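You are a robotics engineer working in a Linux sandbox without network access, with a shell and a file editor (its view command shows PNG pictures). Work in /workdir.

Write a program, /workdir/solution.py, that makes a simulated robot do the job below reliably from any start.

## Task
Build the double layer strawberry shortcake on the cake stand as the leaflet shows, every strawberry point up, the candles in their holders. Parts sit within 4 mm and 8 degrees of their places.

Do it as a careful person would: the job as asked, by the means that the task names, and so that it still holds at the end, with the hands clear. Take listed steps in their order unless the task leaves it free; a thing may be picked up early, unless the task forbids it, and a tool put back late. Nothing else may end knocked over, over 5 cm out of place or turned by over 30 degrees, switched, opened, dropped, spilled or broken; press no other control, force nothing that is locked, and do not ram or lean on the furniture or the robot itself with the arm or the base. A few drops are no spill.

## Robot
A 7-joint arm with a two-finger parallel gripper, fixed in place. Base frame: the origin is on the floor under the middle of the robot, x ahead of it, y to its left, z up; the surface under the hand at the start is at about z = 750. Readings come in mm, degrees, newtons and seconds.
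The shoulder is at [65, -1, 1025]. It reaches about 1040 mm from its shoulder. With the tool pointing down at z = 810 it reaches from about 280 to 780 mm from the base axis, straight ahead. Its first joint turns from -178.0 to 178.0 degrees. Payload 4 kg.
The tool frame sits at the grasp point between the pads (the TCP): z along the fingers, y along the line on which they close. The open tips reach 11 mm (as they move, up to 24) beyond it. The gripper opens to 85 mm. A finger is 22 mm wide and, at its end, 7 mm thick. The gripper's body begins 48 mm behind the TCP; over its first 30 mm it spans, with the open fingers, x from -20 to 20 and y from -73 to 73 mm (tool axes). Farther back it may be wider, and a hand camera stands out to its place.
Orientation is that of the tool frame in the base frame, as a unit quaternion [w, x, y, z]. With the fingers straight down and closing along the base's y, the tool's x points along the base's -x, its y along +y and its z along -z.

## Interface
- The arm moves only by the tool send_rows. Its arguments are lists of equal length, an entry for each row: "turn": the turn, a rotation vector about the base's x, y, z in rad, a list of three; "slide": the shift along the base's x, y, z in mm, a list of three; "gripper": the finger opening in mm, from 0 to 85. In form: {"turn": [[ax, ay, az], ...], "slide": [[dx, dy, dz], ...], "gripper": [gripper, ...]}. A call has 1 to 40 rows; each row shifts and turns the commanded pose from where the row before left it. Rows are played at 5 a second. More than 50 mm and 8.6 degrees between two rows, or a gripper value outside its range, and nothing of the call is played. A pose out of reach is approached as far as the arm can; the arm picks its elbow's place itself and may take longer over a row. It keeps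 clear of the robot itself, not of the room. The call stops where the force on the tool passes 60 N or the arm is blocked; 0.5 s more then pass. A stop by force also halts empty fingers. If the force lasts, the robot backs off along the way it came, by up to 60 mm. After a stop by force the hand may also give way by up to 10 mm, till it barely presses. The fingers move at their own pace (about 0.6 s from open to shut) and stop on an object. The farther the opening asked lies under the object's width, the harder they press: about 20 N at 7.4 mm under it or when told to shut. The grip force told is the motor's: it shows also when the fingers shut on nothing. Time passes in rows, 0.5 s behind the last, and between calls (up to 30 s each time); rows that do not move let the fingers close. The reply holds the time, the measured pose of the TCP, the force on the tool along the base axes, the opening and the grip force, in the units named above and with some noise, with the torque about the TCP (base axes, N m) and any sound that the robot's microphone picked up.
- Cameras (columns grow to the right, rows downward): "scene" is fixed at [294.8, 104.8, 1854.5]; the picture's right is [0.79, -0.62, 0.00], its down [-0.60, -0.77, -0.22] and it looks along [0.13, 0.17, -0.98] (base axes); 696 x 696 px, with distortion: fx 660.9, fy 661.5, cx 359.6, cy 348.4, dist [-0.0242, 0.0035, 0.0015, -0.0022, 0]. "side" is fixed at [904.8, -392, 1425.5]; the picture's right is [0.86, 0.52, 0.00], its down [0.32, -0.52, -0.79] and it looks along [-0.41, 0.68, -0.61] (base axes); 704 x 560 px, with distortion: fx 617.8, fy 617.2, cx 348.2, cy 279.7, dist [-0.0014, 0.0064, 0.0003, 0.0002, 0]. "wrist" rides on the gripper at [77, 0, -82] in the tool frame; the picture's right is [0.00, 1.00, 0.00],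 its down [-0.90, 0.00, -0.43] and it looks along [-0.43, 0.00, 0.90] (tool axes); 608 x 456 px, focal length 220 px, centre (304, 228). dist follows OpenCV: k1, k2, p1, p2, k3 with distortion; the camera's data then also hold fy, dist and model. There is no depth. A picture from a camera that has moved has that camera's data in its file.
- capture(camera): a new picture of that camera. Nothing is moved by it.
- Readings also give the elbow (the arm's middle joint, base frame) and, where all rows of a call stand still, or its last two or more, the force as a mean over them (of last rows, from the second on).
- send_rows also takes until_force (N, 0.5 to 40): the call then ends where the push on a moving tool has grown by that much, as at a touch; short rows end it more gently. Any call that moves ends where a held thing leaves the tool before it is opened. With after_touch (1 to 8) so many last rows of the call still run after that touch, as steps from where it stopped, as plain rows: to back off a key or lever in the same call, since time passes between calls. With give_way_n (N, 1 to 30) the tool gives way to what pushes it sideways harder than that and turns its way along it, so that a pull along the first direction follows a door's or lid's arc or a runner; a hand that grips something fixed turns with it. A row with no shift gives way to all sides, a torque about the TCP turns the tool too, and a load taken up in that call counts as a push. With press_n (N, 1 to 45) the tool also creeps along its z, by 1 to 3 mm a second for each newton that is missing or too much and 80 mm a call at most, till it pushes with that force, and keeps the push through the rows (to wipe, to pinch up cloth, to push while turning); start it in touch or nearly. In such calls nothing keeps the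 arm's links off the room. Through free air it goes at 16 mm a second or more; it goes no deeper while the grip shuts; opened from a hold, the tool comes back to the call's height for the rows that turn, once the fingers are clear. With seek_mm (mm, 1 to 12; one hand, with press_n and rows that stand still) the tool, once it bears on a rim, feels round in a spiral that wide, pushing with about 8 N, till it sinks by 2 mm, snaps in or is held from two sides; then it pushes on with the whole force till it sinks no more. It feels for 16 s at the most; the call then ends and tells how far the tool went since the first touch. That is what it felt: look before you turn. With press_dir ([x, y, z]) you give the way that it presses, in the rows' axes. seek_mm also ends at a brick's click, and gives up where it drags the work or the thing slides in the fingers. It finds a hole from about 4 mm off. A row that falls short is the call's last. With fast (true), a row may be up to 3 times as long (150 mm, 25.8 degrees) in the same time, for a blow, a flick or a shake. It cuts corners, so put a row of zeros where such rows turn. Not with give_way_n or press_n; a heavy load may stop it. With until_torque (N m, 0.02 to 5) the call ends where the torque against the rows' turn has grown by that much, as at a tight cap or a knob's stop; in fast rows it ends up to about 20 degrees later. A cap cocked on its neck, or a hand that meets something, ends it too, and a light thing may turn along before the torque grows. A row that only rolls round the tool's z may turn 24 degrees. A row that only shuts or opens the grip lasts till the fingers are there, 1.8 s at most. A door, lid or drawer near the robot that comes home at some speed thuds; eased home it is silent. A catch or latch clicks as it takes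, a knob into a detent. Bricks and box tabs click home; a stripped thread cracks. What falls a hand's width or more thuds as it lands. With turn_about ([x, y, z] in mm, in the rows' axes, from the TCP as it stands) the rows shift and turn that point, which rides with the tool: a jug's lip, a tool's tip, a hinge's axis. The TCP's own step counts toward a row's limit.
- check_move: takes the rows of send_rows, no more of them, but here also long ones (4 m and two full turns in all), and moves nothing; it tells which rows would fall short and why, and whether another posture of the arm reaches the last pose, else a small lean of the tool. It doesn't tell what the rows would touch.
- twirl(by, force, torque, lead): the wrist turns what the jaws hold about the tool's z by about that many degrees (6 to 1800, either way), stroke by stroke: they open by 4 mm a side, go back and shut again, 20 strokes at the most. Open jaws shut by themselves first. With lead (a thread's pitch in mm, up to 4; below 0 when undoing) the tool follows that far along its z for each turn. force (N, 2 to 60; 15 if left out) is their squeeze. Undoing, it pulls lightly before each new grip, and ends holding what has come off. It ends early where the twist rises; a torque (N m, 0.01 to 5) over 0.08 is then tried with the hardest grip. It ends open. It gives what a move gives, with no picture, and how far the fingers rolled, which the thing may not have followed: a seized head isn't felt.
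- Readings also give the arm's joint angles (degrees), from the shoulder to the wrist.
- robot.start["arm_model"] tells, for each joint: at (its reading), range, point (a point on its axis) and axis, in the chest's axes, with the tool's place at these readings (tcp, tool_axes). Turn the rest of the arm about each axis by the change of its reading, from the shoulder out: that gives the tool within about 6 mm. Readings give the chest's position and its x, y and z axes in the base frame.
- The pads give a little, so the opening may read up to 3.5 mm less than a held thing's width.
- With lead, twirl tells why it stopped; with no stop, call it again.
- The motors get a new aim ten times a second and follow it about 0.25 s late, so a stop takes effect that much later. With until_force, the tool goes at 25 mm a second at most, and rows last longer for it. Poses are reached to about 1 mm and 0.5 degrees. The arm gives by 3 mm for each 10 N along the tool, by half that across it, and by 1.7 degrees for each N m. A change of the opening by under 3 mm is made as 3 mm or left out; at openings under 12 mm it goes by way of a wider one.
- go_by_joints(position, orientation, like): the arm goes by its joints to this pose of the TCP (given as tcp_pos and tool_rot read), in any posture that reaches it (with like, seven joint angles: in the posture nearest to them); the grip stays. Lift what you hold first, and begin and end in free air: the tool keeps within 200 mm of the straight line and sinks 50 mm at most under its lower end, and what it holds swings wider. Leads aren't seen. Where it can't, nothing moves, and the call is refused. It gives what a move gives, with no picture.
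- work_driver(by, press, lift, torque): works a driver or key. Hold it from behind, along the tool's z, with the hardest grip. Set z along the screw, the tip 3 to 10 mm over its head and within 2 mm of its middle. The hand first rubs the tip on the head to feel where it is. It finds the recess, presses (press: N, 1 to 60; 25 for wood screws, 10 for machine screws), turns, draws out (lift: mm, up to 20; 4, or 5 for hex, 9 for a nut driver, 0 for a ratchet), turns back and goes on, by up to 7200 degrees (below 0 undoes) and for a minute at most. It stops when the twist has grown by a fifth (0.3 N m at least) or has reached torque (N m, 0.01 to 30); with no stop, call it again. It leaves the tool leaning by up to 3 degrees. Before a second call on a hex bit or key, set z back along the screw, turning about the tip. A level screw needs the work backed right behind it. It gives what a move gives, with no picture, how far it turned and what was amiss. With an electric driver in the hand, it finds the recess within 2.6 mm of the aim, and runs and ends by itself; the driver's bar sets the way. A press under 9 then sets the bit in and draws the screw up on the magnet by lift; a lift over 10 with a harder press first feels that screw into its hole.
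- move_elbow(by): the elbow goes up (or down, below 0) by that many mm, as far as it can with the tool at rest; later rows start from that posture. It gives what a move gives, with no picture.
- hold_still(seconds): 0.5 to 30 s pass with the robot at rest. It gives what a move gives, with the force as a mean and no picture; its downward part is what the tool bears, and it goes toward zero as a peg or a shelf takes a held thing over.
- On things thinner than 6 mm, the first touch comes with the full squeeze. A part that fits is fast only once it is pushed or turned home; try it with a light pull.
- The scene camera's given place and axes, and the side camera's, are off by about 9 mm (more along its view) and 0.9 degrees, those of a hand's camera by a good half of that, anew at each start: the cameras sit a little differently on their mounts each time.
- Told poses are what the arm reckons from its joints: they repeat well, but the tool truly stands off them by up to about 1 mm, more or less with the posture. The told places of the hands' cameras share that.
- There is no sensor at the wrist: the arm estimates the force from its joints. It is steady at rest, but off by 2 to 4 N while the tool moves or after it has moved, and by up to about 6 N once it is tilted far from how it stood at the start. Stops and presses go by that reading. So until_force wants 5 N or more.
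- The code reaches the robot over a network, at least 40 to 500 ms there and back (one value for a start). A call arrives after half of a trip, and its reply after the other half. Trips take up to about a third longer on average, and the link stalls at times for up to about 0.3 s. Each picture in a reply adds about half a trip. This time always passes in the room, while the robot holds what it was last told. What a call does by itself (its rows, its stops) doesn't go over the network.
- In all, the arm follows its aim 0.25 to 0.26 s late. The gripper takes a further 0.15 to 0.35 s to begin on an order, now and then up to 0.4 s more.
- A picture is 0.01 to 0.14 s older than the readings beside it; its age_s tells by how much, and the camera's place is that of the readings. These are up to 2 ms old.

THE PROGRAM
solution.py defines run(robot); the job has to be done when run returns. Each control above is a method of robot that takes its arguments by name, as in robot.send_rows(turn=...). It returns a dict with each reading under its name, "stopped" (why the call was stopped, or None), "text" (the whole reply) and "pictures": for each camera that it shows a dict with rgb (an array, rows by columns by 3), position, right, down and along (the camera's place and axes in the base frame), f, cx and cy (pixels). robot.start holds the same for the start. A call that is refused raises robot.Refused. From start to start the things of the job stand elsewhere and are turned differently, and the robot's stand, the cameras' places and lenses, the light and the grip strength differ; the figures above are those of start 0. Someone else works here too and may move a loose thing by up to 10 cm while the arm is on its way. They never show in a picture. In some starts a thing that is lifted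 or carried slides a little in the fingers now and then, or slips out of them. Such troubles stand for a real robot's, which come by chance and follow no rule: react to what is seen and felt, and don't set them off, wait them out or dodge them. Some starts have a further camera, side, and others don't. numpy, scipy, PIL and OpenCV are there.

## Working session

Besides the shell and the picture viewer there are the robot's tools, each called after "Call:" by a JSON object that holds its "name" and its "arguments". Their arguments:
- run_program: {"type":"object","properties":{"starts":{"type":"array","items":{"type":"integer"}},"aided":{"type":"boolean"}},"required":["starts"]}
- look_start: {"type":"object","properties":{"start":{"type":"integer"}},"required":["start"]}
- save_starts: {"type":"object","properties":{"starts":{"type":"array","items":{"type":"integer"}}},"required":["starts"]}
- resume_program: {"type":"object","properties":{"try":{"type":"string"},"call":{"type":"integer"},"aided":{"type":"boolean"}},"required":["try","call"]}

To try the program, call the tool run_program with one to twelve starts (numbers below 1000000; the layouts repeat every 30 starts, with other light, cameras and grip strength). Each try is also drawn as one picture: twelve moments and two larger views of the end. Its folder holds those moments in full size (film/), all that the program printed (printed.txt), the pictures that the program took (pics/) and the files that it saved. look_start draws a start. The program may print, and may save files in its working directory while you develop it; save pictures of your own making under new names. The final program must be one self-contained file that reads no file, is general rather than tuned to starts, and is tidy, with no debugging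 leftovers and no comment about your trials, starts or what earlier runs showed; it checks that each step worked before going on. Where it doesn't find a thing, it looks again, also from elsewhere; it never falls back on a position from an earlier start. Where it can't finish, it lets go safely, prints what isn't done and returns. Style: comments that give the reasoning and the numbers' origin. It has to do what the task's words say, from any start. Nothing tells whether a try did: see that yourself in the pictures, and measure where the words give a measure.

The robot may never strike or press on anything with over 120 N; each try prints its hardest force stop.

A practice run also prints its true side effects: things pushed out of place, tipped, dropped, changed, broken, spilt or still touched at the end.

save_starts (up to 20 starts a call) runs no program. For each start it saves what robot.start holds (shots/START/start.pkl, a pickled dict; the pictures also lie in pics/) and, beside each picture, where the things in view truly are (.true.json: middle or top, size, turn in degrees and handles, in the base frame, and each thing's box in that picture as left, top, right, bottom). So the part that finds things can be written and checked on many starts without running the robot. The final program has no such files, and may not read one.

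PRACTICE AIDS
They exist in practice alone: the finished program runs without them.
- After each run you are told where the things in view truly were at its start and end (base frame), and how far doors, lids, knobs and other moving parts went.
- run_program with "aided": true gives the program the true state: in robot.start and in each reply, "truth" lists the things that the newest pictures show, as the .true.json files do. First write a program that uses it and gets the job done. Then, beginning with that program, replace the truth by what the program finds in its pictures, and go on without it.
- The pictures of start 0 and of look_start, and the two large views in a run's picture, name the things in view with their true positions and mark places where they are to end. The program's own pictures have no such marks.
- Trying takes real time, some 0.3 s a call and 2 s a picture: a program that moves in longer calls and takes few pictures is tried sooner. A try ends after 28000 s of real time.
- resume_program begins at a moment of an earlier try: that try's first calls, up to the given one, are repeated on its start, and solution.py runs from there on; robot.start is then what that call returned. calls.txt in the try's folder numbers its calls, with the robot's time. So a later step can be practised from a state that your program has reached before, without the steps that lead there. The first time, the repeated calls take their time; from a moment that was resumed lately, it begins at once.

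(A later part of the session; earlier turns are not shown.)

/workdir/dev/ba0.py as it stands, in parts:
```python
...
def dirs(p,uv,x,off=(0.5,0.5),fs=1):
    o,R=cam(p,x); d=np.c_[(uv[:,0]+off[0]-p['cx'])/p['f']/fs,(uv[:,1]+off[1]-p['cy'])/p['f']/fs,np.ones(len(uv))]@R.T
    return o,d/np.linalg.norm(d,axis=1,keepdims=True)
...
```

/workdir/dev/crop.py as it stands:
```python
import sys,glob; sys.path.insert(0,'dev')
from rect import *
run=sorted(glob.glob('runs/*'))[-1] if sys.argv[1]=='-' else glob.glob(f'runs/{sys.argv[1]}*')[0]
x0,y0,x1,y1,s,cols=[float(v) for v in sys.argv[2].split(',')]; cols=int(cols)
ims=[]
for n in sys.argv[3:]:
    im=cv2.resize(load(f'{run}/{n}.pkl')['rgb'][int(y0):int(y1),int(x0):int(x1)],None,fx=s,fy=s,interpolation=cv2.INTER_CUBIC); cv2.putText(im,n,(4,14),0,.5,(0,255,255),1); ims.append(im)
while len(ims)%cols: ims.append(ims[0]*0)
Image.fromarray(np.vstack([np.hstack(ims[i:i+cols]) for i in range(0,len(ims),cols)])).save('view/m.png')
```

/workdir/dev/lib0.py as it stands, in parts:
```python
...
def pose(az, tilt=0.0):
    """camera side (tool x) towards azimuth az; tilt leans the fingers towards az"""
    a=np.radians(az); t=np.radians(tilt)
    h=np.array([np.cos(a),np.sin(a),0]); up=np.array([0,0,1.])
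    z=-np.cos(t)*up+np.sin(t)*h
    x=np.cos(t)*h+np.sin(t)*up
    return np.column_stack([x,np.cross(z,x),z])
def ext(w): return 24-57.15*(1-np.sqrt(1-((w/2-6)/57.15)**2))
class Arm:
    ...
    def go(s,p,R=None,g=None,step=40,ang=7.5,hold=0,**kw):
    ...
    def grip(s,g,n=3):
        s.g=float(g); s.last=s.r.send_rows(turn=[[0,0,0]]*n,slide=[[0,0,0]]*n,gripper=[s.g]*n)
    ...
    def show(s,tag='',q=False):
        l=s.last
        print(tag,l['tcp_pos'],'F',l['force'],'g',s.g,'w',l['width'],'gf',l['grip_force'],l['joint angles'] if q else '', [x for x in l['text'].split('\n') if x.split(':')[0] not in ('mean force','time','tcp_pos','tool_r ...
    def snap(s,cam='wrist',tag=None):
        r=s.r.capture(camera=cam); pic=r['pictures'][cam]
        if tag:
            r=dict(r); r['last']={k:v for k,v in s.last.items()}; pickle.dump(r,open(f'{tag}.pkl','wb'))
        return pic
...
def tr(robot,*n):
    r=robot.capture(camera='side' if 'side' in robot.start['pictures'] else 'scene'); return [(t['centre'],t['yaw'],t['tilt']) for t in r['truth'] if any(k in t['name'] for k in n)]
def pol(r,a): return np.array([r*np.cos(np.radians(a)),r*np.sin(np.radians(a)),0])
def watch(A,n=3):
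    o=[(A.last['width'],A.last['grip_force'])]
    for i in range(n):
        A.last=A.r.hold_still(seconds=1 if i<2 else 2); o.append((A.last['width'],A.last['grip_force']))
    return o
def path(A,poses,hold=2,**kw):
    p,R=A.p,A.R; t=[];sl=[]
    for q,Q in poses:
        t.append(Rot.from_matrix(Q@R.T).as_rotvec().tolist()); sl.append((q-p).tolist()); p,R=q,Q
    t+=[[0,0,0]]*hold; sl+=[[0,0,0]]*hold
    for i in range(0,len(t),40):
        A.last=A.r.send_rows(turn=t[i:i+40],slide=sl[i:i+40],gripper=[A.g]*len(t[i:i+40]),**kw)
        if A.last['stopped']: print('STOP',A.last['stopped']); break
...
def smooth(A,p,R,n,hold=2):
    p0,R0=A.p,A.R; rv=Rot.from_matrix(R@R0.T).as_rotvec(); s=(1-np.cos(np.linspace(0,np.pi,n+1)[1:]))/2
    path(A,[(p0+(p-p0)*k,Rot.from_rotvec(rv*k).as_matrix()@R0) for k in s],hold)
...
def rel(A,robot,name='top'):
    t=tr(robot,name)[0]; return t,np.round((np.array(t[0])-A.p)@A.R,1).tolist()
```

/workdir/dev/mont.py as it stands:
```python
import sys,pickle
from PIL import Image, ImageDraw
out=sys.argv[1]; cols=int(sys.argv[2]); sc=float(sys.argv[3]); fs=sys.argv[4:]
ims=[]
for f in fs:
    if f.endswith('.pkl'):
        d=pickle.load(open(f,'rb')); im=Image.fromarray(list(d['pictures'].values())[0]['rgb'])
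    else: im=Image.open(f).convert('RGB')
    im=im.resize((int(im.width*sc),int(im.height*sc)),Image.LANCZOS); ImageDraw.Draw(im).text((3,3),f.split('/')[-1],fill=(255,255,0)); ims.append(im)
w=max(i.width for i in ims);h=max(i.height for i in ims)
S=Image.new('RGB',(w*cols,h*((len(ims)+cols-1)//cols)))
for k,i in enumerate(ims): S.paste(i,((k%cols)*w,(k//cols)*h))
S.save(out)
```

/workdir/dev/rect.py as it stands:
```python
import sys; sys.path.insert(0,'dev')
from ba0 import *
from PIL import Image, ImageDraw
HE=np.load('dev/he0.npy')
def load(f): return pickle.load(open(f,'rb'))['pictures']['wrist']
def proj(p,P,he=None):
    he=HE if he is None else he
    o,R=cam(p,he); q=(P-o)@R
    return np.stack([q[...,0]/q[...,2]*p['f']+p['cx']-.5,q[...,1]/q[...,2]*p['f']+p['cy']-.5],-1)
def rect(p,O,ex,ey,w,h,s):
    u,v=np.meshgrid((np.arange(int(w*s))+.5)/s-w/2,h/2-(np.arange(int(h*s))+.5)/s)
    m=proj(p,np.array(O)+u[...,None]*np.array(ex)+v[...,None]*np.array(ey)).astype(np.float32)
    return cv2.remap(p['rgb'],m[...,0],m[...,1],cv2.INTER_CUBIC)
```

View /workdir/view/m.png

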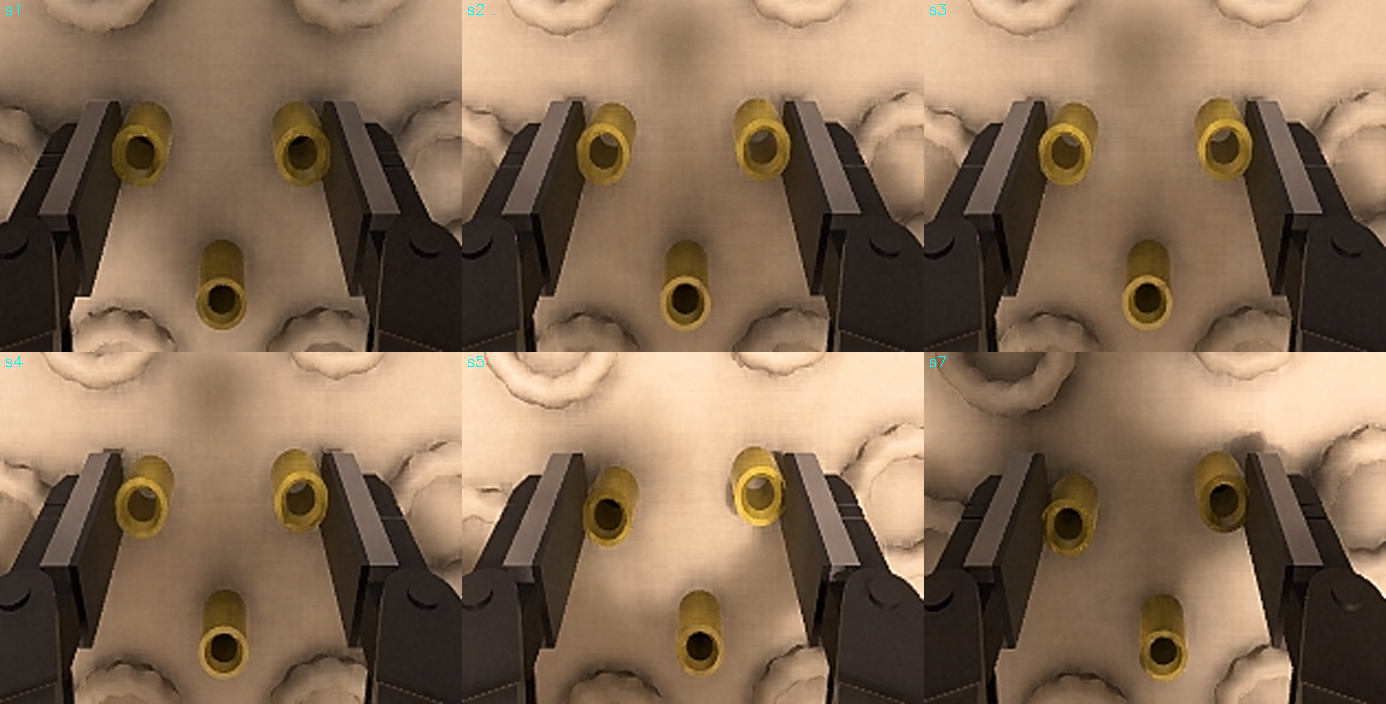

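```bash
cd /workdir && cat > dev/t15.py <<'EOF'
def run(robot):
    A=Arm(robot); A.g=47.5
    o=[]
    for i in range(12):
        A.last=robot.hold_still(seconds=.5); o.append((A.last['width'],A.last['grip_force']))
    print(o); A.show(f'still {rel(A,robot)}',1)
    p,R=A.p,A.R
    Y=Rot.from_euler('z',-6,degrees=True).as_matrix()
    smooth(A,p,Y@R,8); A.show(f'yaw {rel(A,robot)}',1)
    for k in range(1,7):
        smooth(A,p+np.array([-222,180,0])*k/6,Y@R,8); A.show(f'{k} {rel(A,robot)}',1)
    for k in (1,2):
        smooth(A,p,R,15); A.show(f'back {rel(A,robot)}',1)
        smooth(A,p+np.array([-222,180,0]),Y@R,15); A.show(f'fwd {rel(A,robot)}',1)
EOF
cat dev/lib0.py dev/t15.py > solution.py
```

```text
(no output)
```

Call:
{"name": "resume_program", "arguments": {"try": "015_start0", "call": 80, "aided": true}}

```text
start 0: the program ran to its end; ended at 178 s after 35 calls; force stops 0; side effects: cake upper is still touched; picture: runs/016_start0/film.png
truly, at the start (base frame, mm): cake stand middle [547.0, 365.0, 777.0], turned -45.0 degrees; bottom sponge layer middle [363.0, 584.0, 825.0], turned -35.0 degrees; top sponge layer middle [767.0, 181.0, 816.0], turned -35.0 degrees; hulled strawberry middle [298.0, 349.0, 777.0], turned -45.0 degrees; hulled strawberry middle [319.0, 421.0, 777.0], turned 2.0 degrees; hulled strawberry middle [244.0, 397.0, 777.0], turned 49.0 degrees; hulled strawberry middle [268.0, 471.0, 777.0], turned 96.0 degrees; hulled strawberry middle [197.0, 451.0, 777.0], turned 143.0 degrees; hulled strawberry middle [212.0, 518.0, 777.0], turned -170.0 degrees; hulled strawberry middle [148.0, 504.0, 777.0], turned -123.0 degrees; hulled strawberry middle [530.0, 114.0, 777.0], turned -76.0 degrees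; hulled strawberry middle [600.0, 133.0, 777.0], turned -29.0 degrees; hulled strawberry middle [585.0, 67.0, 777.0], turned 18.0 degrees; hulled strawberry middle [650.0, 81.0, 777.0], turned 65.0 degrees; hulled strawberry middle [633.0, 14.0, 777.0], turned 112.0 degrees; hulled strawberry middle [705.0, 34.0, 777.0], turned 159.0 degrees
truly, at the end (base frame, mm): cake stand middle [547.0, 365.0, 777.0], turned -45.0 degrees; bottom sponge layer middle [547.0, 359.0, 822.0], turned -41.0 degrees; top sponge layer middle [525.0, 361.0, 945.0], turned -35.0 degrees; hulled strawberry middle [298.0, 349.0, 777.0], turned -45.0 degrees; hulled strawberry middle [319.0, 421.0, 777.0], turned 2.0 degrees; hulled strawberry middle [244.0, 397.0, 777.0], turned 49.0 degrees; hulled strawberry middle [268.0, 471.0, 777.0], turned 96.0 degrees; hulled strawberry middle [197.0, 451.0, 777.0], turned 143.0 degrees; hulled strawberry middle [213.0, 518.0, 777.0], turned -170.0 degrees; hulled strawberry middle [148.0, 504.0, 777.0], turned -123.0 degrees; hulled strawberry middle [530.0, 114.0, 777.0], turned -76.0 degrees; hulled strawberry middle [600.0, 133.0, 777.0], turned -29.0 degrees; hulled strawberry middle [585.0, 67.0, 777.0], turned 18.0 degrees; hulled strawberry middle [650.0, 81.0, 777.0], turned 65.0 degrees; hulled strawberry middle [633.0, 14.0, 777.0], turned 112.0 degrees; hulled strawberry middle [705.0, 34.0, 777.0], turned 159.0 degrees
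[(50.0, 6.2), (50.0, 6.2), (50.0, 6.3), (50.0, 6.4), (50.0, 6.2), (50.0, 5.6), (50.0, 6.4), (50.0, 7.2), (50.0, 6.0), (50.0, 6.5), (50.0, 6.0), (50.0, 5.9)]
still (([749.0, 183.0, 950.0], -36.0, 26), [-18.2, -0.2, 34.4]) [741.5, 183.5, 988.2] F [-2.7, 0.1, -3.5] g 47.5 w 50.0 gf 5.9 [37.9, 36.9, 26.9, 81.4, 0.5, 28.5, -26.0] []
yaw (([749.0, 182.0, 950.0], -42.0, 26), [-18.1, 0.1, 34.6]) [741.5, 183.4, 988.3] F [-1.2, 0.0, -2.1] g 47.5 w 50.0 gf 6.1 [42.0, 39.1, 32.1, 78.8, 0.7, 32.5, -33.7] []
1 (([712.0, 212.0, 950.0], -41.0, 26), [-18.4, 0.4, 34.3]) [704.9, 214.0, 988.2] F [-2.2, -0.2, -3.1] g 47.5 w 50.0 gf 6.5 [49.8, 37.4, 35.8, 83.5, 3.0, 31.9, -38.8] []
2 (([674.0, 241.0, 950.0], -41.0, 27), [-18.7, 0.4, 33.9]) [667.3, 242.9, 988.1] F [-0.5, -0.2, -2.1] g 47.5 w 49.6 gf 6.2 [57.6, 36.1, 39.3, 87.4, 4.9, 32.2, -44.2] []
3 (([637.0, 272.0, 950.0], -41.0, 27), [-18.7, 0.7, 33.8]) [630.5, 274.2, 988.0] F [-0.7, 0.0, -2.0] g 47.5 w 49.6 gf 5.6 [65.4, 35.5, 42.6, 89.8, 6.6, 33.5, -49.8] []
4 (([600.0, 301.0, 950.0], -42.0, 26), [-18.8, 0.7, 34.0]) [593.8, 302.9, 988.3] F [-0.9, -0.1, -2.4] g 47.5 w 50.0 gf 6.4 [72.3, 35.2, 45.0, 91.0, 7.5, 36.1, -55.0] []
5 (([563.0, 332.0, 950.0], -41.0, 27), [-18.7, 0.3, 34.6]) [555.6, 333.7, 988.6] F [-0.1, -0.4, -2.1] g 47.5 w 49.6 gf 6.6 [81.2, 36.0, 49.4, 92.6, 7.6, 37.3, -59.5] []
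6 (([526.0, 362.0, 950.0], -40.0, 26), [-19.0, 0.6, 34.1]) [519.8, 363.9, 988.5] F [-1.3, -0.6, -2.9] g 47.5 w 49.6 gf 5.9 [86.6, 36.7, 50.3, 91.5, 7.6, 41.3, -63.4] []
back (([748.0, 181.0, 945.0], -30.0, 25), [-22.2, 1.9, 37.9]) [741.5, 183.3, 988.4] F [-1.7, 0.0, -2.9] g 47.5 w 49.6 gf 6.7 [37.8, 36.8, 26.9, 81.6, 0.2, 28.3, -26.1] []
fwd (([525.0, 360.0, 945.0], -35.0, 25), [-22.8, 2.1, 37.2]) [519.6, 363.3, 988.2] F [-0.5, -0.2, -2.0] g 47.5 w 49.6 gf 5.6 [86.7, 36.6, 49.9, 91.9, 9.0, 41.0, -64.6] []
back (([747.0, 181.0, 945.0], -30.0, 25), [-22.7, 1.3, 36.9]) [741.7, 182.9, 988.0] F [-3.6, -0.1, -2.7] g 47.5 w 49.6 gf 4.8 [37.6, 37.1, 26.5, 80.9, 1.1, 29.3, -26.8] []
fwd (([525.0, 361.0, 945.0], -35.0, 25), [-22.6, 1.6, 37.0]) [519.6, 363.7, 988.0] F [-1.8, -0.4, -2.7] g 47.5 w 49.6 gf 5.5 [86.8, 36.5, 50.3, 92.1, 8.3, 40.6, -64.0] []
```

```bash
cd /workdir && python3 - <<'EOF'
import json,glob,pickle,numpy as np
for s in range(20):
    T={}
    B=set()
    for f in glob.glob(f'shots/{s}/pics/*.true.json'):
        for t in json.load(open(f))['things']:
            if 'straw' in t['name']: B.add(tuple(t['centre']))
            else: T[t['name']]=t
    st=pickle.load(open(f'shots/{s}/start.pkl','rb'))
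    a,b,c=T['cake stand'],T.get('bottom sponge layer'),T.get('top sponge layer')
    if not(b and c): print(s,'missing',list(T)); continue
    d=np.subtract(c['centre'],b['centre'])
    print(s,list(st['pictures']),st['tcp_pos'],a['centre'],a['yaw'],b['yaw'],c['yaw'],round(np.degrees(np.arctan2(d[1],d[0])),1),np.subtract(b['centre'],a['centre']),np.subtract(c['centre'],a['centre']),len(B),[k for k in T if 'ca' in k and 'stand' not in k])
EOF
```

```text
0 ['scene', 'wrist', 'side'] [130.0, 441.0, 1044.7] [547.0, 365.0, 777.0] -45.0 -35.0 -35.0 -44.9 [-184.  219.   48.] [ 220. -184.   39.] 13 []
1 ['scene', 'wrist', 'side'] [326.2, 401.9, 1010.8] [544.0, 365.0, 777.0] -45.0 -35.0 -35.0 -45.1 [-183.  220.   48.] [ 219. -184.   39.] 13 []
2 ['scene', 'wrist', 'side'] [471.3, 49.0, 1017.6] [532.0, 380.0, 777.0] -44.0 -34.0 -34.0 -44.4 [-186.  217.   48.] [ 221. -182.   39.] 13 []
3 ['scene', 'wrist', 'side'] [288.0, 358.1, 1070.4] [547.0, 365.0, 777.0] -45.0 -35.0 -35.0 -44.9 [-184.  219.   48.] [ 220. -184.   39.] 13 []
4 ['scene', 'wrist', 'side'] [453.0, 81.7, 1034.3] [547.0, 365.0, 777.0] -45.0 -35.0 -35.0 -44.9 [-184.  219.   48.] [ 220. -184.   39.] 13 []
5 ['scene', 'wrist', 'side'] [451.1, 85.7, 1083.8] [539.0, 379.0, 777.0] -45.0 -35.0 -35.0 -45.0 [-184.  219.   48.] [ 219. -184.   39.] 13 []
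6 ['scene', 'wrist', 'side'] [319.9, 330.6, 1022.8] [547.0, 365.0, 777.0] -45.0 -35.0 -35.0 -44.9 [-184.  219.   48.] [ 220. -184.   39.] 13 []
7 ['scene', 'wrist', 'side'] [457.7, 43.2, 1029.3] [570.0, 347.0, 777.0] -45.0 -35.0 -35.0 -45.2 [-183.  220.   48.] [ 218. -184.   39.] 13 []
8 ['scene', 'wrist', 'side'] [459.6, -21.4, 1063.0] [535.0, 376.0, 777.0] -45.0 -35.0 -35.0 -44.9 [-184.  219.   48.] [ 220. -184.   39.] 13 []
9 ['scene', 'wrist', 'side'] [430.9, 159.9, 1095.6] [534.0, 375.0, 777.0] -45.0 -35.0 -35.0 -44.9 [-184.  219.   48.] [ 220. -183.   39.] 13 []
10 ['scene', 'wrist', 'side'] [420.0, -2.9, 1106.3] [556.0, 353.0, 777.0] -45.0 -35.0 -35.0 -44.9 [-184.  219.   48.] [ 219. -183.   39.] 13 []
11 ['scene', 'wrist', 'side'] [193.5, 417.6, 1080.6] [547.0, 365.0, 777.0] -45.0 -35.0 -35.0 -44.9 [-184.  219.   48.] [ 220. -184.   39.] 13 []
12 ['scene', 'wrist', 'side'] [458.5, 34.8, 1111.8] [547.0, 365.0, 777.0] -45.0 -35.0 -35.0 -44.9 [-184.  219.   48.] [ 220. -184.   39.] 13 []
13 ['scene', 'wrist', 'side'] [381.4, 257.4, 1118.3] [547.0, 365.0, 777.0] -45.0 -35.0 -35.0 -44.9 [-184.  219.   48.] [ 220. -184.   39.] 13 []
14 ['scene', 'wrist', 'side'] [409.1, 96.1, 1119.1] [545.0, 370.0, 777.0] -45.0 -35.0 -35.0 -44.8 [-184.  218.   48.] [ 220. -183.   39.] 13 []
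15 ['scene', 'wrist', 'side'] [452.9, -79.4, 1061.4] [541.0, 374.0, 777.0] -46.0 -36.0 -36.0 -45.9 [-180.  222.   48.] [ 217. -188.   39.] 13 []
16 ['scene', 'wrist', 'side'] [167.8, 435.0, 1080.5] [547.0, 365.0, 777.0] -45.0 -35.0 -35.0 -44.9 [-184.  219.   48.] [ 220. -184.   39.] 13 []
17 ['scene', 'wrist', 'side'] [463.8, 283.0, 1029.5] [547.0, 365.0, 777.0] -45.0 -35.0 -35.0 -44.9 [-184.  219.   48.] [ 220. -184.   39.] 13 []
18 ['scene', 'wrist', 'side'] [465.6, 280.0, 1038.0] [547.0, 365.0, 777.0] -45.0 -35.0 -35.0 -44.9 [-184.  219.   48.] [ 220. -184.   39.] 13 []
19 ['scene', 'wrist', 'side'] [163.0, 430.1, 1072.7] [547.0, 365.0, 777.0] -45.0 -35.0 -35.0 -44.9 [-184.  219.   48.] [ 220. -184.   39.] 13 []
```

```bash
cd /workdir && cat dev/geo.py dev/ba0.py; python3 - <<'EOF'
import pickle
st=pickle.load(open('/workdir/shots/3/start.pkl','rb'))
for k,v in st.items():
    if k not in('pictures','text'): print(k,str(v)[:300])
print({k:(v if k!='rgb' else v.shape) for k,v in st['pictures']['scene'].items()})
for n in ['cand0','cand1','cand2']:
    d=pickle.load(open(f'/workdir/runs/003_start0/{n}.pkl','rb')); print(d.keys(), d['pictures']['wrist']['position'])
EOF
```

```text
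import numpy as np, cv2, pickle
from scipy.spatial.transform import Rotation as Rot
def camR(p): 
    M=np.column_stack([p['right'],p['down'],p['along']]); u,_,vt=np.linalg.svd(M); return u@vt
def K(p): return np.array([[p['f'],0,p['cx']],[0,p.get('fy',p['f']),p['cy']],[0,0,1.]])
def ray(p,uv):
    n=cv2.undistortPoints(np.array(uv,float).reshape(-1,1,2),K(p),np.array(p.get('dist',np.zeros(5)),float)).reshape(-1,2)
    d=np.c_[n,np.ones(len(n))]@camR(p).T
    return d/np.linalg.norm(d,axis=1,keepdims=True)
def tri(os,ds):
    A=np.zeros((3,3));b=np.zeros(3)
    for o,d in zip(os,ds):
        M=np.eye(3)-np.outer(d,d);A+=M;b+=M@o
    return np.linalg.solve(A,b)
class Kin:
    def __init__(s,m):
        s.at=np.radians(m['at']); s.pt=np.array(m['point'])+[0,0,1024.7]; s.ax=np.array(m['axis']); s.ax/=np.linalg.norm(s.ax,axis=1,keepdims=True)
        s.tcp=np.array(m['tcp'])+[0,0,1024.7]; s.R=np.array(m['tool_axes']).T
    def fk(s,q):
        R=np.eye(3);t=np.zeros(3);pts=[]
        for i in range(7):
            pts.append(R@s.pt[i]+t)
            Q=Rot.from_rotvec(s.ax[i]*(np.radians(q[i])-s.at[i])).as_matrix()
            t=R@(s.pt[i]-Q@s.pt[i])+t;R=R@Q
        return R@s.tcp+t,R@s.R,np.array(pts)
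import sys; sys.path.insert(0,'dev')
from geo import *
import json
from scipy.optimize import least_squares
from scipy import ndimage as ndi
def blobs(rgb):
    f=cv2.GaussianBlur(rgb.astype(np.float32),(0,0),0.6)
    R,G,B=f[...,0],f[...,1],f[...,2]
    m=(G<0.36*R)&(B<0.42*R)&(R>40)
    m=ndi.binary_fill_holes(ndi.binary_closing(m,iterations=1)); m=ndi.binary_opening(m,iterations=2)
    lab,n=ndi.label(m); out=[]
    s=G-0.42*R
    for i in range(1,n+1):
        ys,xs=np.nonzero(lab==i)
        if len(xs)<120 or xs.min()<4 or ys.min()<4 or xs.max()>603 or ys.max()>451: continue
        c=np.array([xs.mean(),ys.mean()]); hull=cv2.convexHull(np.c_[xs,ys].astype(np.int32))
        M=np.zeros(m.shape,np.uint8); cv2.fillConvexPoly(M,hull,1)
        a=np.arange(32)*2*np.pi/32; d=np.c_[np.cos(a),np.sin(a)]; r=np.arange(0,60,.25)
        P=c+d[:,None]*r[None,:,None]
        r0=(ndi.map_coordinates(M.astype(float),[P[...,1],P[...,0]],order=1)>.5).sum(1)*.25
        t=np.arange(-3,3.01,.25); P=c+d[:,None]*(r0[:,None]+t)[...,None]
        v=ndi.map_coordinates(s,[P[...,1],P[...,0]],order=1)
        g=np.clip(np.diff(v,axis=1),0,None)**2; tt=(g*(t[1:]-.125)).sum(1)/(g.sum(1)+1e-9)
        out.append((c,c+d*(r0+tt)[:,None]))
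    return out
def cam(p,x):
    R=camR(p); return p['position']+R@x[3:6], R@Rot.from_rotvec(x[:3]).as_matrix()
def dirs(p,uv,x,off=(0.5,0.5),fs=1):
    o,R=cam(p,x); d=np.c_[(uv[:,0]+off[0]-p['cx'])/p['f']/fs,(uv[:,1]+off[1]-p['cy'])/p['f']/fs,np.ones(len(uv))]@R.T
    return o,d/np.linalg.norm(d,axis=1,keepdims=True)
def solid_res(o,d,c,z,r):
    t=(c[2]+z[None]-o[2])/d[:,2:3]; p=o[:2]+d[:,None,:2]*t[...,None]-c[:2]
    D=np.linalg.norm(p,axis=2); f=D-r; k=f.argmin(1); i=np.arange(len(d))
    n=p[i,k]/D[i,k][:,None]; sl=(n*d[:,:2]).sum(1)/d[:,2]
    return f[i,k]/np.sqrt(1+sl**2)/t[i,k]*220
if __name__=='__main__':
    T=[np.array(t['centre']) for t in json.load(open('shots/0/pics/000_scene.true.json'))['things'] if 'straw' in t['name']]
    T=np.array(T); obs=[]; pics=[]
    for f in [f'runs/003_start0/cal{i}.pkl' for i in range(7)]+[f'runs/002_start0/{n}.pkl' for n in ['b_top','b_side','c_top','s_top','t_top','t_top2','t_side']]:
        p=pickle.load(open(f,'rb'))['pictures']['wrist']; pics.append(p)
        for c,e in blobs(p['rgb']):
            o,d=dirs(p,c[None],np.zeros(6)); q=o+d[0]*(775-o[2])/d[0,2]; D=np.linalg.norm(T-q,axis=1)
            if D.min()<20: obs.append((p,D.argmin(),e,f))
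    print(len(obs))
    from scipy.interpolate import PchipInterpolator as I
    zk=np.array([0,2,5,9,13,17,21,25,28,30.]); zz=np.linspace(0,30,61)
    def res(x,free=False):
        r=I(zk,x[6:16])(zz); out=[]
        for p,k,e,f in obs:
            o,d=dirs(p,e,x[:6],x[16:18],x[18]); out.append(solid_res(o,d,np.r_[T[k,:2]+x[20+2*k:22+2*k],762+x[19]],zz,r))
        return np.concatenate(out+[x[20:]*3,[x[19]*10,(x[16]-.5)*300,(x[17]-.5)*300,(x[18]-1)*1e5],np.diff(x[6:16],2)*.3])
    x0=np.r_[np.zeros(6),10,12,13.5,14,13.5,12,10,7,4,1,.5,.5,1,0,np.zeros(26)]
    s=least_squares(res,x0,loss='soft_l1',f_scale=.4,x_scale='jac'); x=s.x
    np.set_printoptions(precision=2,suppress=True,linewidth=150)
    print(np.degrees(x[:3]),x[3:6],'prof',x[6:16],'off',x[16:18],'f',x[18]*220.1,'z',x[19]); print(x[20:]); r=res(x)[:32*len(obs)].reshape(-1,32); print(np.median(abs(r)))
    for f in dict.fromkeys(o[3] for o in obs): print(f,np.array([np.sqrt((r[i]**2).mean()) for i,o in enumerate(obs) if o[3]==f]))
    np.save('dev/he0.npy',x[:19])
stopped None
time 0.0
tcp_pos [288.0, 358.1, 1070.4]
tool_rot [0.0, 0.0, 1.0, 0.001]
force [0.0, 0.0, 0.0]
torque [0.0, 0.0, 0.0]
width 85.1
grip_force 0.0
joint angles [56.6, 15.8, -1.0, 83.4, 0.2, 80.8, 122.5]
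elbow [127.0, 91.8, 1430.1]
chest position [0.0, -0.1, 1024.9]
chest axes [[1.0, 0.0, 0.0], [0.0, 1.0, 0.0], [0.0, 0.0, 1.0]]
arm_model {'at': [56.56, 15.76, -0.97, 83.39, 0.2, 80.83, 122.46], 'range': [[-175.0, 175.0], [-126.0, 126.0], [-175.0, 175.0], [2.0, 145.0], [-175.0, 175.0], [-117.0, 117.0], [-175.0, 175.0]], 'point': [[60.0, 0.0, -128.4], [64.5, -3.0, 0.0], [101.3, 41.2, 202.5], [127.4, 92.3, 405.0], [232.5, 269.4, 371.8],
{'position': array([ 477.3,  396.1, 1867.5]), 'right': array([-0.787, -0.617,  0.   ]), 'down': array([-0.6135,  0.7826, -0.1053]), 'along': array([ 0.065 , -0.0829, -0.9944]), 'f': 626.9, 'cx': 359.6, 'cy': 348.4, 'fy': 627.5, 'dist': array([-0.0242,  0.0035,  0.0015, -0.0022,  0.    ]), 'model': 'radial', 'age_s': 0.035, 'rgb': (696, 696, 3)}
dict_keys(['stopped', 'text', 'taken', 'pictures']) [394.6 297.3 962.2]
dict_keys(['stopped', 'text', 'taken', 'pictures']) [346.8 250.  940.6]
dict_keys(['stopped', 'text', 'taken', 'pictures']) [296.2 199.8 891.2]
```

```bash
cd /workdir && python3 dev/crop.py 003 154,60,454,290,2.3,2 cand0 cand1 cand2 top0; python3 - <<'EOF'
import sys; sys.path.insert(0,'dev')
from rect import *
for n in ['cand0','cand1','cand2']:
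    p=load(f'runs/003_start0/{n}.pkl'); print(p['position'],p['along'])
EOF
```

```text
[394.6 297.3 962.2] [ 0.4263 -0.0478 -0.9034]
[346.8 250.  940.6] [ 0.6339  0.1579 -0.7571]
[296.2 199.8 891.2] [ 0.634   0.1578 -0.7571]
```

View /workdir/view/m.png

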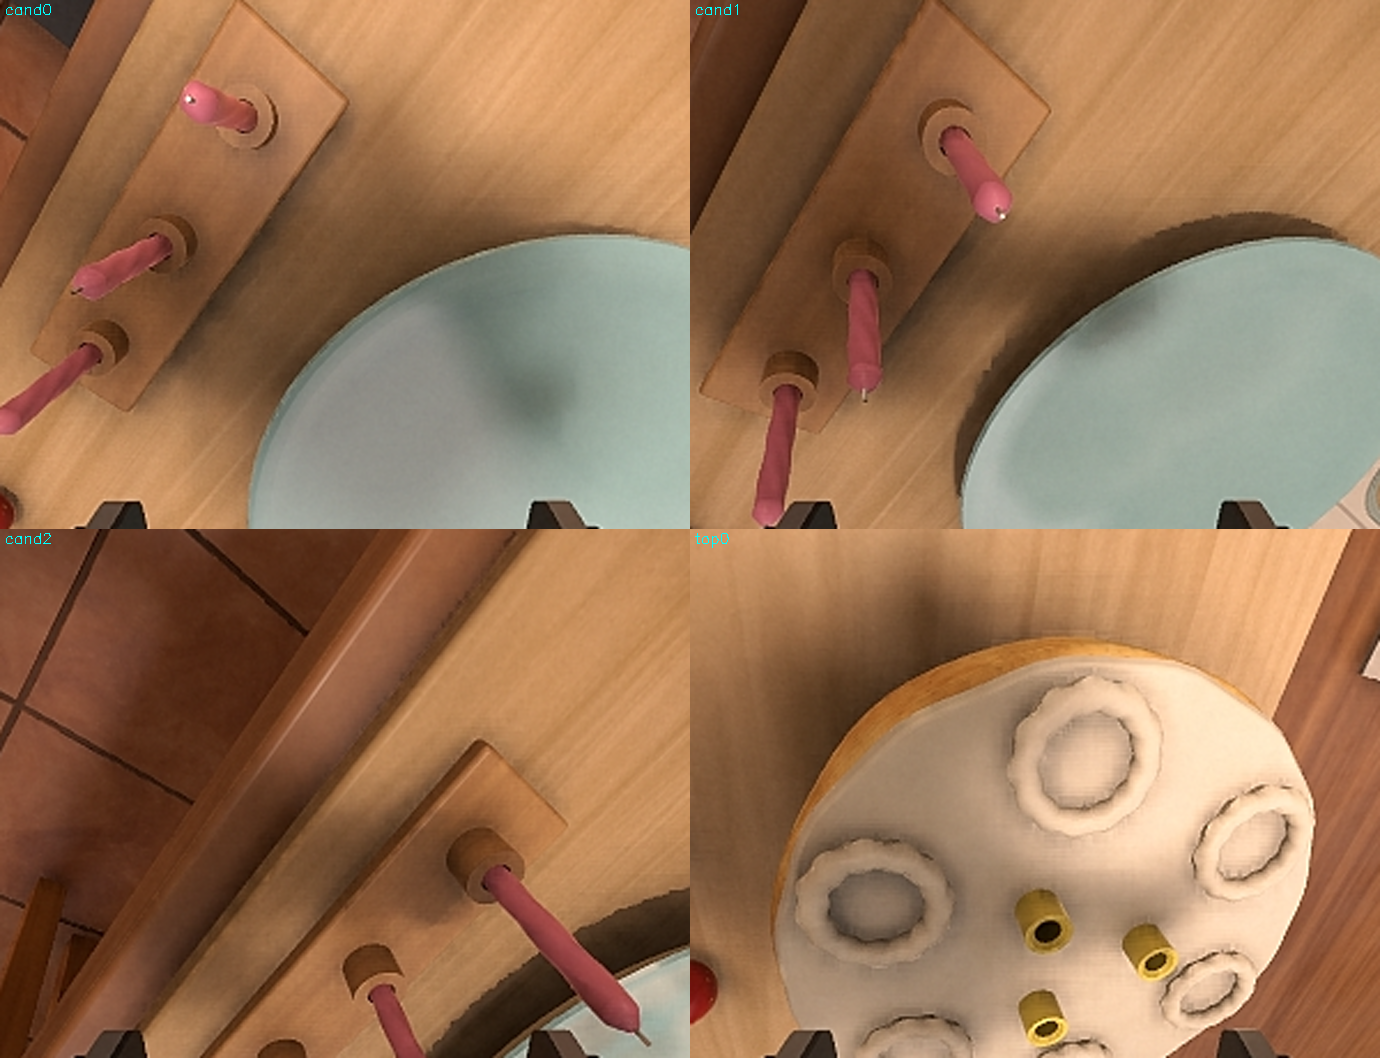

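```bash
cd /workdir && python3 - <<'EOF'
import sys; sys.path.insert(0,'dev')
from rect import *
P=[load(f'runs/003_start0/cand{i}.pkl') for i in range(3)]
def T(uv):
    od=[dirs(p,np.array([[u/2.3+154-.5,v/2.3+60-.5]]),HE) for p,(u,v) in zip(P,uv) if u is not None]
    x=tri([o for o,d in od],[d[0] for o,d in od]); print(x.round(1),[round(np.linalg.norm(np.cross(x-o,d[0])),1) for o,d in od])
T([(192,99),(310,212),(637,501)]); T([(243,116),(260,137),(495,346)]); T([(188,99),(312,216),(650,514)])
T([(78,290),(175,390),(None,0)]); T([(160,245),(172,275),(380,461)])
for p,pts in [(P[0],[(205,103),(120,265),(300,150),(500,400),(400,100)]),(P[2],[(560,420),(600,470)])]:
    print([p['rgb'][int(v/2.3+60),int(u/2.3+154)].tolist() for u,v in pts])
EOF
python3 dev/mont.py view/m.png 5 0.5 $(for i in $(seq 0 19); do ls shots/$i/pics/*wrist.png; done)
```

```text
[381.2 269.3 841.1] [np.float64(0.3), np.float64(0.4), np.float64(0.3)]
[380.5 268.7 783.6] [np.float64(0.6), np.float64(0.9), np.float64(0.4)]
[381.2 269.2 844.3] [np.float64(0.2), np.float64(0.1), np.float64(0.2)]
[416.6 233.6 841.1] [np.float64(0.4), np.float64(0.4)]
[415.8 233.8 783.3] [np.float64(0.5), np.float64(0.9), np.float64(0.4)]
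[[214, 107, 117], [154, 68, 64], [176, 123, 86], [114, 120, 110], [178, 126, 80]]
[[152, 69, 69], [122, 52, 51]]
```

View /workdir/view/m.png

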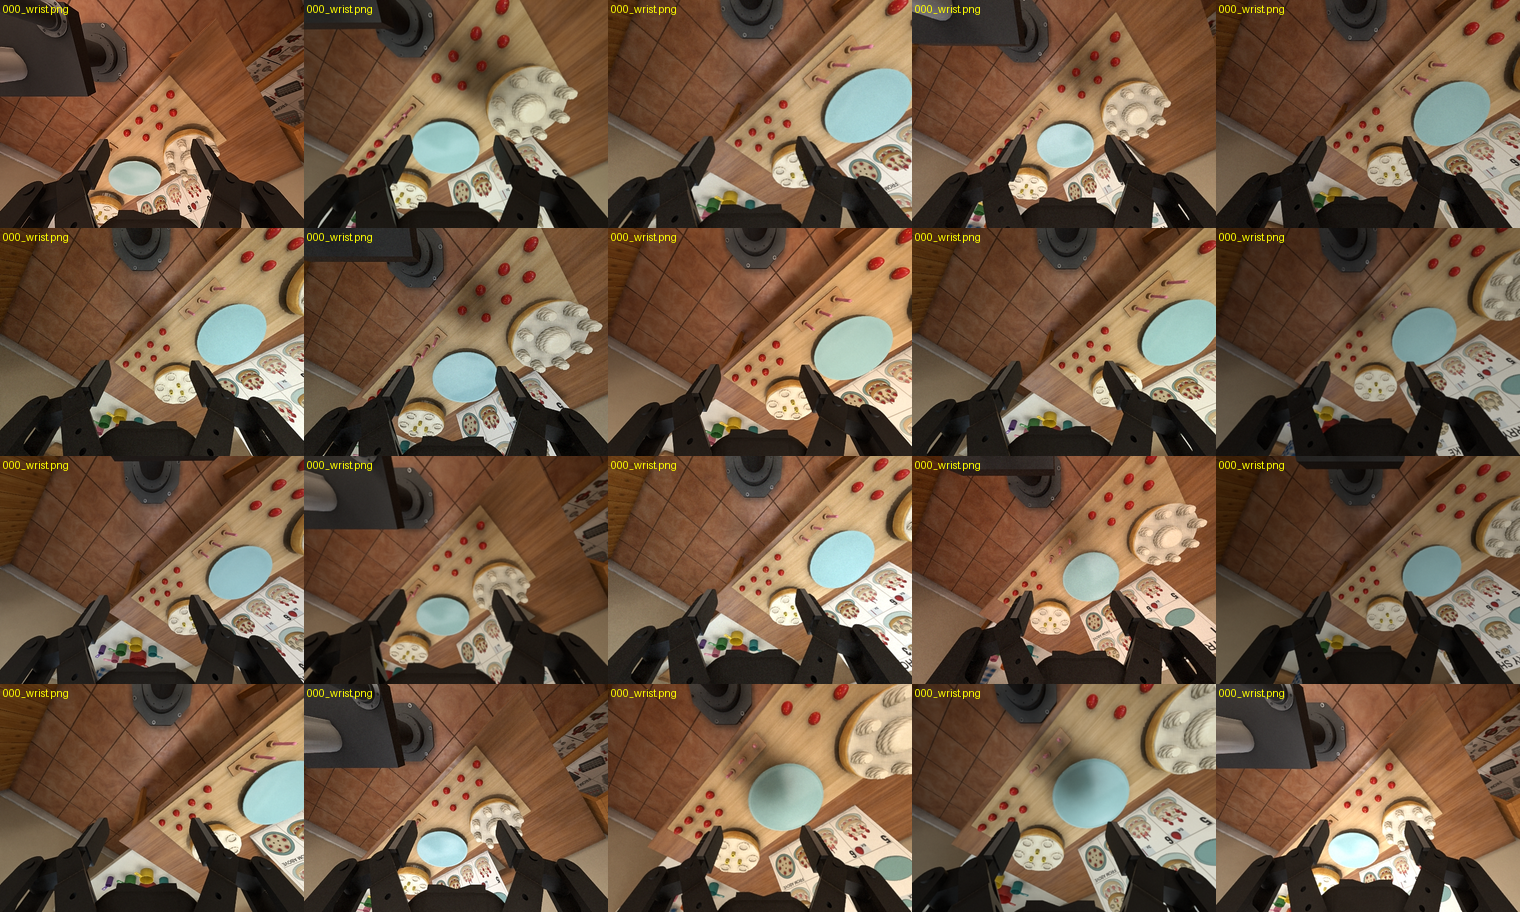

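```bash
cd /workdir && cat > dev/t16.py <<'EOF'
def run(robot):
    A=Arm(robot)
    C=np.array([546.5,359,0]); S=np.array([547,365,0.]); z=824.5+3+ext(62)
    A.go(C+z*Z,pose(45),g=78,step=15,hold=2); A.show(f'at {tr(robot,"bottom","stand")}')
    for g in [68,65,62,59]:
        A.grip(g,1); print(g,watch(A,2),A.p)
    print(tr(robot,"bottom","stand"))
    smooth(A,S+(z+1)*Z,pose(41),8); A.show(f'moved {tr(robot,"bottom","stand")}')
    for a in (46,36,41):
        smooth(A,S+(z+1)*Z,pose(a),8); A.show(f'twist {a} {tr(robot,"bottom","stand")}')
    for d in ((5,0,0),(0,5,0),(-5,0,0),(0,-5,0),(0,0,0)):
        smooth(A,S+d+(z+1)*Z,pose(41),6); A.show(f'shift {d} {tr(robot,"bottom","stand")}')
    A.grip(78); A.go(S+930*Z,pose(45)); A.show(f'end {tr(robot,"bottom","stand")}')
    # candle
    K=np.array([416.5,233.7,0]); A.go(K+930*Z,pose(45),g=30); r=robot.capture(camera='wrist'); print([t for t in r['truth'] if 'straw' not in t['name']])
    z=841-14
    A.go(K+(z+50)*Z,hold=2); A.snap(tag='k0'); A.go(K+z*Z,step=10,hold=2); A.snap(tag='k1')
    for g in (14,8,5):
        A.grip(g,1); print(g,watch(A,2))
    A.snap(tag='k2'); smooth(A,K+(z+30)*Z,A.R,10); A.show('up'); A.snap(tag='k3'); r=robot.capture(camera='wrist'); print([t for t in r['truth'] if 'straw' not in t['name']])
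    H=np.array([767,181,0])+pol(27,175)
    A.go(K+(z+130)*Z); A.go(H+(z+130)*Z,pose(13)); A.show('over',1); A.go(H+(z+72+10)*Z,step=10,hold=2); A.go(H+(z+72+10)*Z,hold=2); A.show('hover'); A.snap(tag='k4')
    for d in (6,3,0,-3,-6,-9,-12,-14,-16):
        A.go(H+(z+72+d)*Z,step=2,hold=3); A.show(f'd {d}'); 
        if d in (3,-6): A.snap(tag=f'kd{d}')
        if A.last['force'][2]>6: break
    A.snap(tag='k5'); A.grip(25); A.go(H+(z+130)*Z,step=10); A.snap(tag='k6'); r=robot.capture(camera='wrist'); print([t for t in r['truth'] if 'straw' not in t['name']])
EOF
cat dev/lib0.py dev/t16.py > solution.py
```

```text
(no output)
```

Call:
{"name": "resume_program", "arguments": {"try": "012_start0", "call": 46, "aided": true}}

```text
start 0: the program ran to its end; ended at 179 s after 76 calls; force stops 0; side effects: none; picture: runs/017_start0/film.png
truly, at the start (base frame, mm): cake stand middle [547.0, 365.0, 777.0], turned -45.0 degrees; bottom sponge layer middle [363.0, 584.0, 825.0], turned -35.0 degrees; top sponge layer middle [767.0, 181.0, 816.0], turned -35.0 degrees; hulled strawberry middle [298.0, 349.0, 777.0], turned -45.0 degrees; hulled strawberry middle [319.0, 421.0, 777.0], turned 2.0 degrees; hulled strawberry middle [244.0, 397.0, 777.0], turned 49.0 degrees; hulled strawberry middle [268.0, 471.0, 777.0], turned 96.0 degrees; hulled strawberry middle [197.0, 451.0, 777.0], turned 143.0 degrees; hulled strawberry middle [212.0, 518.0, 777.0], turned -170.0 degrees; hulled strawberry middle [148.0, 504.0, 777.0], turned -123.0 degrees; hulled strawberry middle [530.0, 114.0, 777.0], turned -76.0 degrees; hulled strawberry middle [600.0, 133.0, 777.0], turned -29.0 degrees; hulled strawberry middle [585.0, 67.0, 777.0], turned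 18.0 degrees; hulled strawberry middle [650.0, 81.0, 777.0], turned 65.0 degrees; hulled strawberry middle [633.0, 14.0, 777.0], turned 112.0 degrees; hulled strawberry middle [705.0, 34.0, 777.0], turned 159.0 degrees
truly, at the end (base frame, mm): cake stand middle [548.0, 365.0, 777.0], turned -45.0 degrees; bottom sponge layer middle [543.0, 363.0, 821.0], turned -35.0 degrees; top sponge layer middle [767.0, 181.0, 816.0], turned -35.0 degrees; hulled strawberry middle [298.0, 349.0, 777.0], turned -45.0 degrees; hulled strawberry middle [319.0, 421.0, 777.0], turned 2.0 degrees; hulled strawberry middle [244.0, 397.0, 777.0], turned 49.0 degrees; hulled strawberry middle [268.0, 471.0, 777.0], turned 96.0 degrees; hulled strawberry middle [197.0, 451.0, 777.0], turned 143.0 degrees; hulled strawberry middle [213.0, 518.0, 777.0], turned -170.0 degrees; hulled strawberry middle [148.0, 504.0, 777.0], turned -123.0 degrees; hulled strawberry middle [530.0, 114.0, 777.0], turned -76.0 degrees; hulled strawberry middle [600.0, 133.0, 777.0], turned -29.0 degrees; hulled strawberry middle [585.0, 67.0, 777.0], turned 18.0 degrees; hulled strawberry middle [650.0, 81.0, 777.0], turned 65.0 degrees; hulled strawberry middle [633.0, 14.0, 777.0], turned 112.0 degrees; hulled strawberry middle [705.0, 34.0, 777.0], turned 159.0 degrees
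0.9, -0.1, -0.1] g 78.0 w 78.5 gf 0.0  []
[{'name': 'cake stand', 'centre': [548.0, 365.0, 777.0], 'size': [244.0, 244.0, 30.0], 'yaw': -45.0, 'tilt': 0, 'foot_top_z': [762.0, 792.0]}, {'name': 'bottom sponge layer', 'centre': [543.0, 363.0, 821.0], 'size': [195.0, 195.0, 71.0], 'yaw': -35.0, 'tilt': 0, 'foot_top_z': [786.0, 857.0]}, {'name': 'top sponge layer', 'centre': [767.0, 181.0, 816.0], 'size': [195.0, 195.0, 53.0], 'yaw': -35.0, 'tilt': 0, 'foot_top_z': [790.0, 843.0]}]
14 [(13.7, 0.1), (13.7, 0.1), (13.7, 0.0)]
8 [(8.0, 0.9), (8.0, 1.0), (8.0, 1.2)]
5 [(8.0, 6.6), (8.0, 6.5), (8.0, 6.8)]
up [415.9, 233.5, 856.7] F [-0.2, -0.1, -0.2] g 5.0 w 8.0 gf 6.4  []
[{'name': 'cake stand', 'centre': [548.0, 365.0, 777.0], 'size': [244.0, 244.0, 30.0], 'yaw': -45.0, 'tilt': 0, 'foot_top_z': [762.0, 792.0]}, {'name': 'bottom sponge layer', 'centre': [543.0, 363.0, 821.0], 'size': [195.0, 195.0, 71.0], 'yaw': -35.0, 'tilt': 0, 'foot_top_z': [786.0, 857.0]}, {'name': 'top sponge layer', 'centre': [767.0, 181.0, 816.0], 'size': [195.0, 195.0, 53.0], 'yaw': -35.0, 'tilt': 0, 'foot_top_z': [790.0, 843.0]}]
over [732.3, 184.3, 956.0] F [0.1, 0.1, -0.4] g 5.0 w 8.0 gf 6.6 [15.3, 69.8, 6.7, 2.2, -6.8, 107.5, -1.3] ['out of reach, approached as far as the arm can: row 9 (row 9: joint 4 at its end (1 is at the shoulder); short by 9.0 mm and 1.0 degrees)']
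hover [740.6, 183.0, 908.7] F [0.0, 0.7, -0.3] g 5.0 w 8.0 gf 7.0  []
d 6 [739.9, 183.2, 904.9] F [-1.5, -0.3, 0.1] g 5.0 w 8.0 gf 6.8  []
d 3 [740.5, 183.6, 901.6] F [0.0, -1.0, 0.1] g 5.0 w 8.0 gf 6.6  []
d 0 [740.0, 182.8, 899.8] F [0.1, 1.5, -0.5] g 5.0 w 8.0 gf 6.6  []
d -3 [740.4, 183.4, 895.9] F [0.1, 1.5, -0.5] g 5.0 w 8.0 gf 6.8  []
d -6 [739.7, 183.5, 892.8] F [0.1, 0.1, -0.1] g 5.0 w 8.0 gf 6.6  []
d -9 [739.8, 183.5, 890.4] F [-0.5, 0.9, 0.3] g 5.0 w 8.0 gf 6.6  []
d -12 [740.3, 183.5, 887.3] F [-1.6, 0.7, -0.7] g 5.0 w 8.0 gf 7.1  []
d -14 [740.4, 183.6, 885.1] F [-1.3, 0.2, 1.3] g 5.0 w 8.0 gf 6.8  []
d -16 [740.4, 183.5, 883.5] F [-1.3, 0.2, 2.0] g 5.0 w 8.0 gf 6.8  []
[{'name': 'cake stand', 'centre': [548.0, 365.0, 777.0], 'size': [244.0, 244.0, 30.0], 'yaw': -45.0, 'tilt': 0, 'foot_top_z': [762.0, 792.0]}, {'name': 'bottom sponge layer', 'centre': [543.0, 363.0, 821.0], 'size': [195.0, 195.0, 71.0], 'yaw': -35.0, 'tilt': 0, 'foot_top_z': [786.0, 857.0]}, {'name': 'top sponge layer', 'centre': [767.0, 181.0, 816.0], 'size': [195.0, 195.0, 53.0], 'yaw': -35.0, 'tilt': 0, 'foot_top_z': [790.0, 843.0]}]
```

```bash
cd /workdir && head -17 runs/017_start0/printed.txt | cut -c1-260; python3 dev/crop.py - 204,170,404,370,2,4 k0 k1 k2 k3 k4 kd3 k5 k6
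```

```text
at [([547.0, 365.0, 777.0], -45.0, 0), ([546.0, 359.0, 822.0], -41.0, 0)] [546.0, 358.6, 846.9] F [-0.3, -0.4, 0.5] g 78.0 w 78.1 gf 0.0  []
68 [(68.0, 0.0), (68.0, 0.1), (68.0, 0.0)] [546.1 358.6 847. ]
65 [(66.3, 2.8), (65.9, 1.8), (65.9, 2.1)] [546.4 358.5 846.7]
62 [(64.0, 6.0), (64.0, 5.5), (64.0, 6.1)] [547.2 358.  849.4]
59 [(62.3, 7.7), (61.9, 7.2), (62.3, 8.2)] [547.4 358.5 850. ]
[([547.0, 365.0, 777.0], -45.0, 0), ([547.0, 359.0, 821.0], -41.0, 1)]
moved [([547.0, 365.0, 777.0], -45.0, 0), ([546.0, 361.0, 819.0], -41.0, 3)] [547.1, 363.9, 847.9] F [-2.4, -2.5, 8.6] g 59.0 w 61.9 gf 8.1  []
twist 46 [([548.0, 365.0, 777.0], -45.0, 0), ([545.0, 363.0, 819.0], -40.0, 4)] [546.6, 366.2, 846.3] F [-1.0, 1.6, 5.3] g 59.0 w 61.6 gf 6.9  []
twist 36 [([548.0, 365.0, 777.0], -45.0, 0), ([545.0, 363.0, 820.0], -40.0, 3)] [547.5, 364.9, 846.2] F [0.1, 0.2, 5.4] g 59.0 w 61.6 gf 6.6  []
twist 41 [([548.0, 365.0, 777.0], -45.0, 0), ([545.0, 363.0, 821.0], -40.0, 2)] [546.6, 364.9, 846.2] F [0.2, 1.4, 4.8] g 59.0 w 62.3 gf 8.2  []
shift (5, 0, 0) [([548.0, 365.0, 777.0], -45.0, 0), ([548.0, 361.0, 820.0], -39.0, 2)] [550.9, 363.2, 846.1] F [-3.1, -1.2, 6.1] g 59.0 w 61.9 gf 7.7  []
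shift (0, 5, 0) [([548.0, 365.0, 777.0], -45.0, 0), ([546.0, 366.0, 820.0], -38.0, 3)] [548.9, 369.8, 847.0] F [-0.2, -3.2, 5.2] g 59.0 w 61.6 gf 6.9  []
shift (-5, 0, 0) [([548.0, 365.0, 777.0], -45.0, 0), ([541.0, 365.0, 820.0], -37.0, 3)] [542.1, 367.4, 847.8] F [2.5, 1.9, 4.8] g 59.0 w 61.2 gf 6.5  []
shift (0, -5, 0) [([548.0, 365.0, 777.0], -45.0, 0), ([544.0, 362.0, 819.0], -36.0, 3)] [545.7, 362.3, 847.3] F [-0.5, 3.8, 5.4] g 59.0 w 61.9 gf 7.3  []
shift (0, 0, 0) [([548.0, 365.0, 777.0], -45.0, 0), ([544.0, 362.0, 818.0], -36.0, 3)] [546.3, 362.1, 846.0] F [-3.8, -2.1, 5.8] g 59.0 w 61.6 gf 7.2  []
end [([548.0, 365.0, 777.0], -45.0, 0), ([543.0, 363.0, 821.0], -35.0, 0)] [547.7, 364.2, 925.5] F [-0.9, -0.1, -0.1] g 78.0 w 78.5 gf 0.0  []
[{'name': 'cake stand', 'centre': [548.0, 365.0, 777.0], 'size': [244.0, 244.0, 30.0], 'yaw': -45.0, 'tilt': 0, 'foot_top_z': [762.0, 792.0]}, {'name': 'bottom sponge layer', 'centre': [543.0, 363.0, 821.0], 'size': [195.0, 195.0, 71.0], 'yaw': -35.0, 'tilt': 
```

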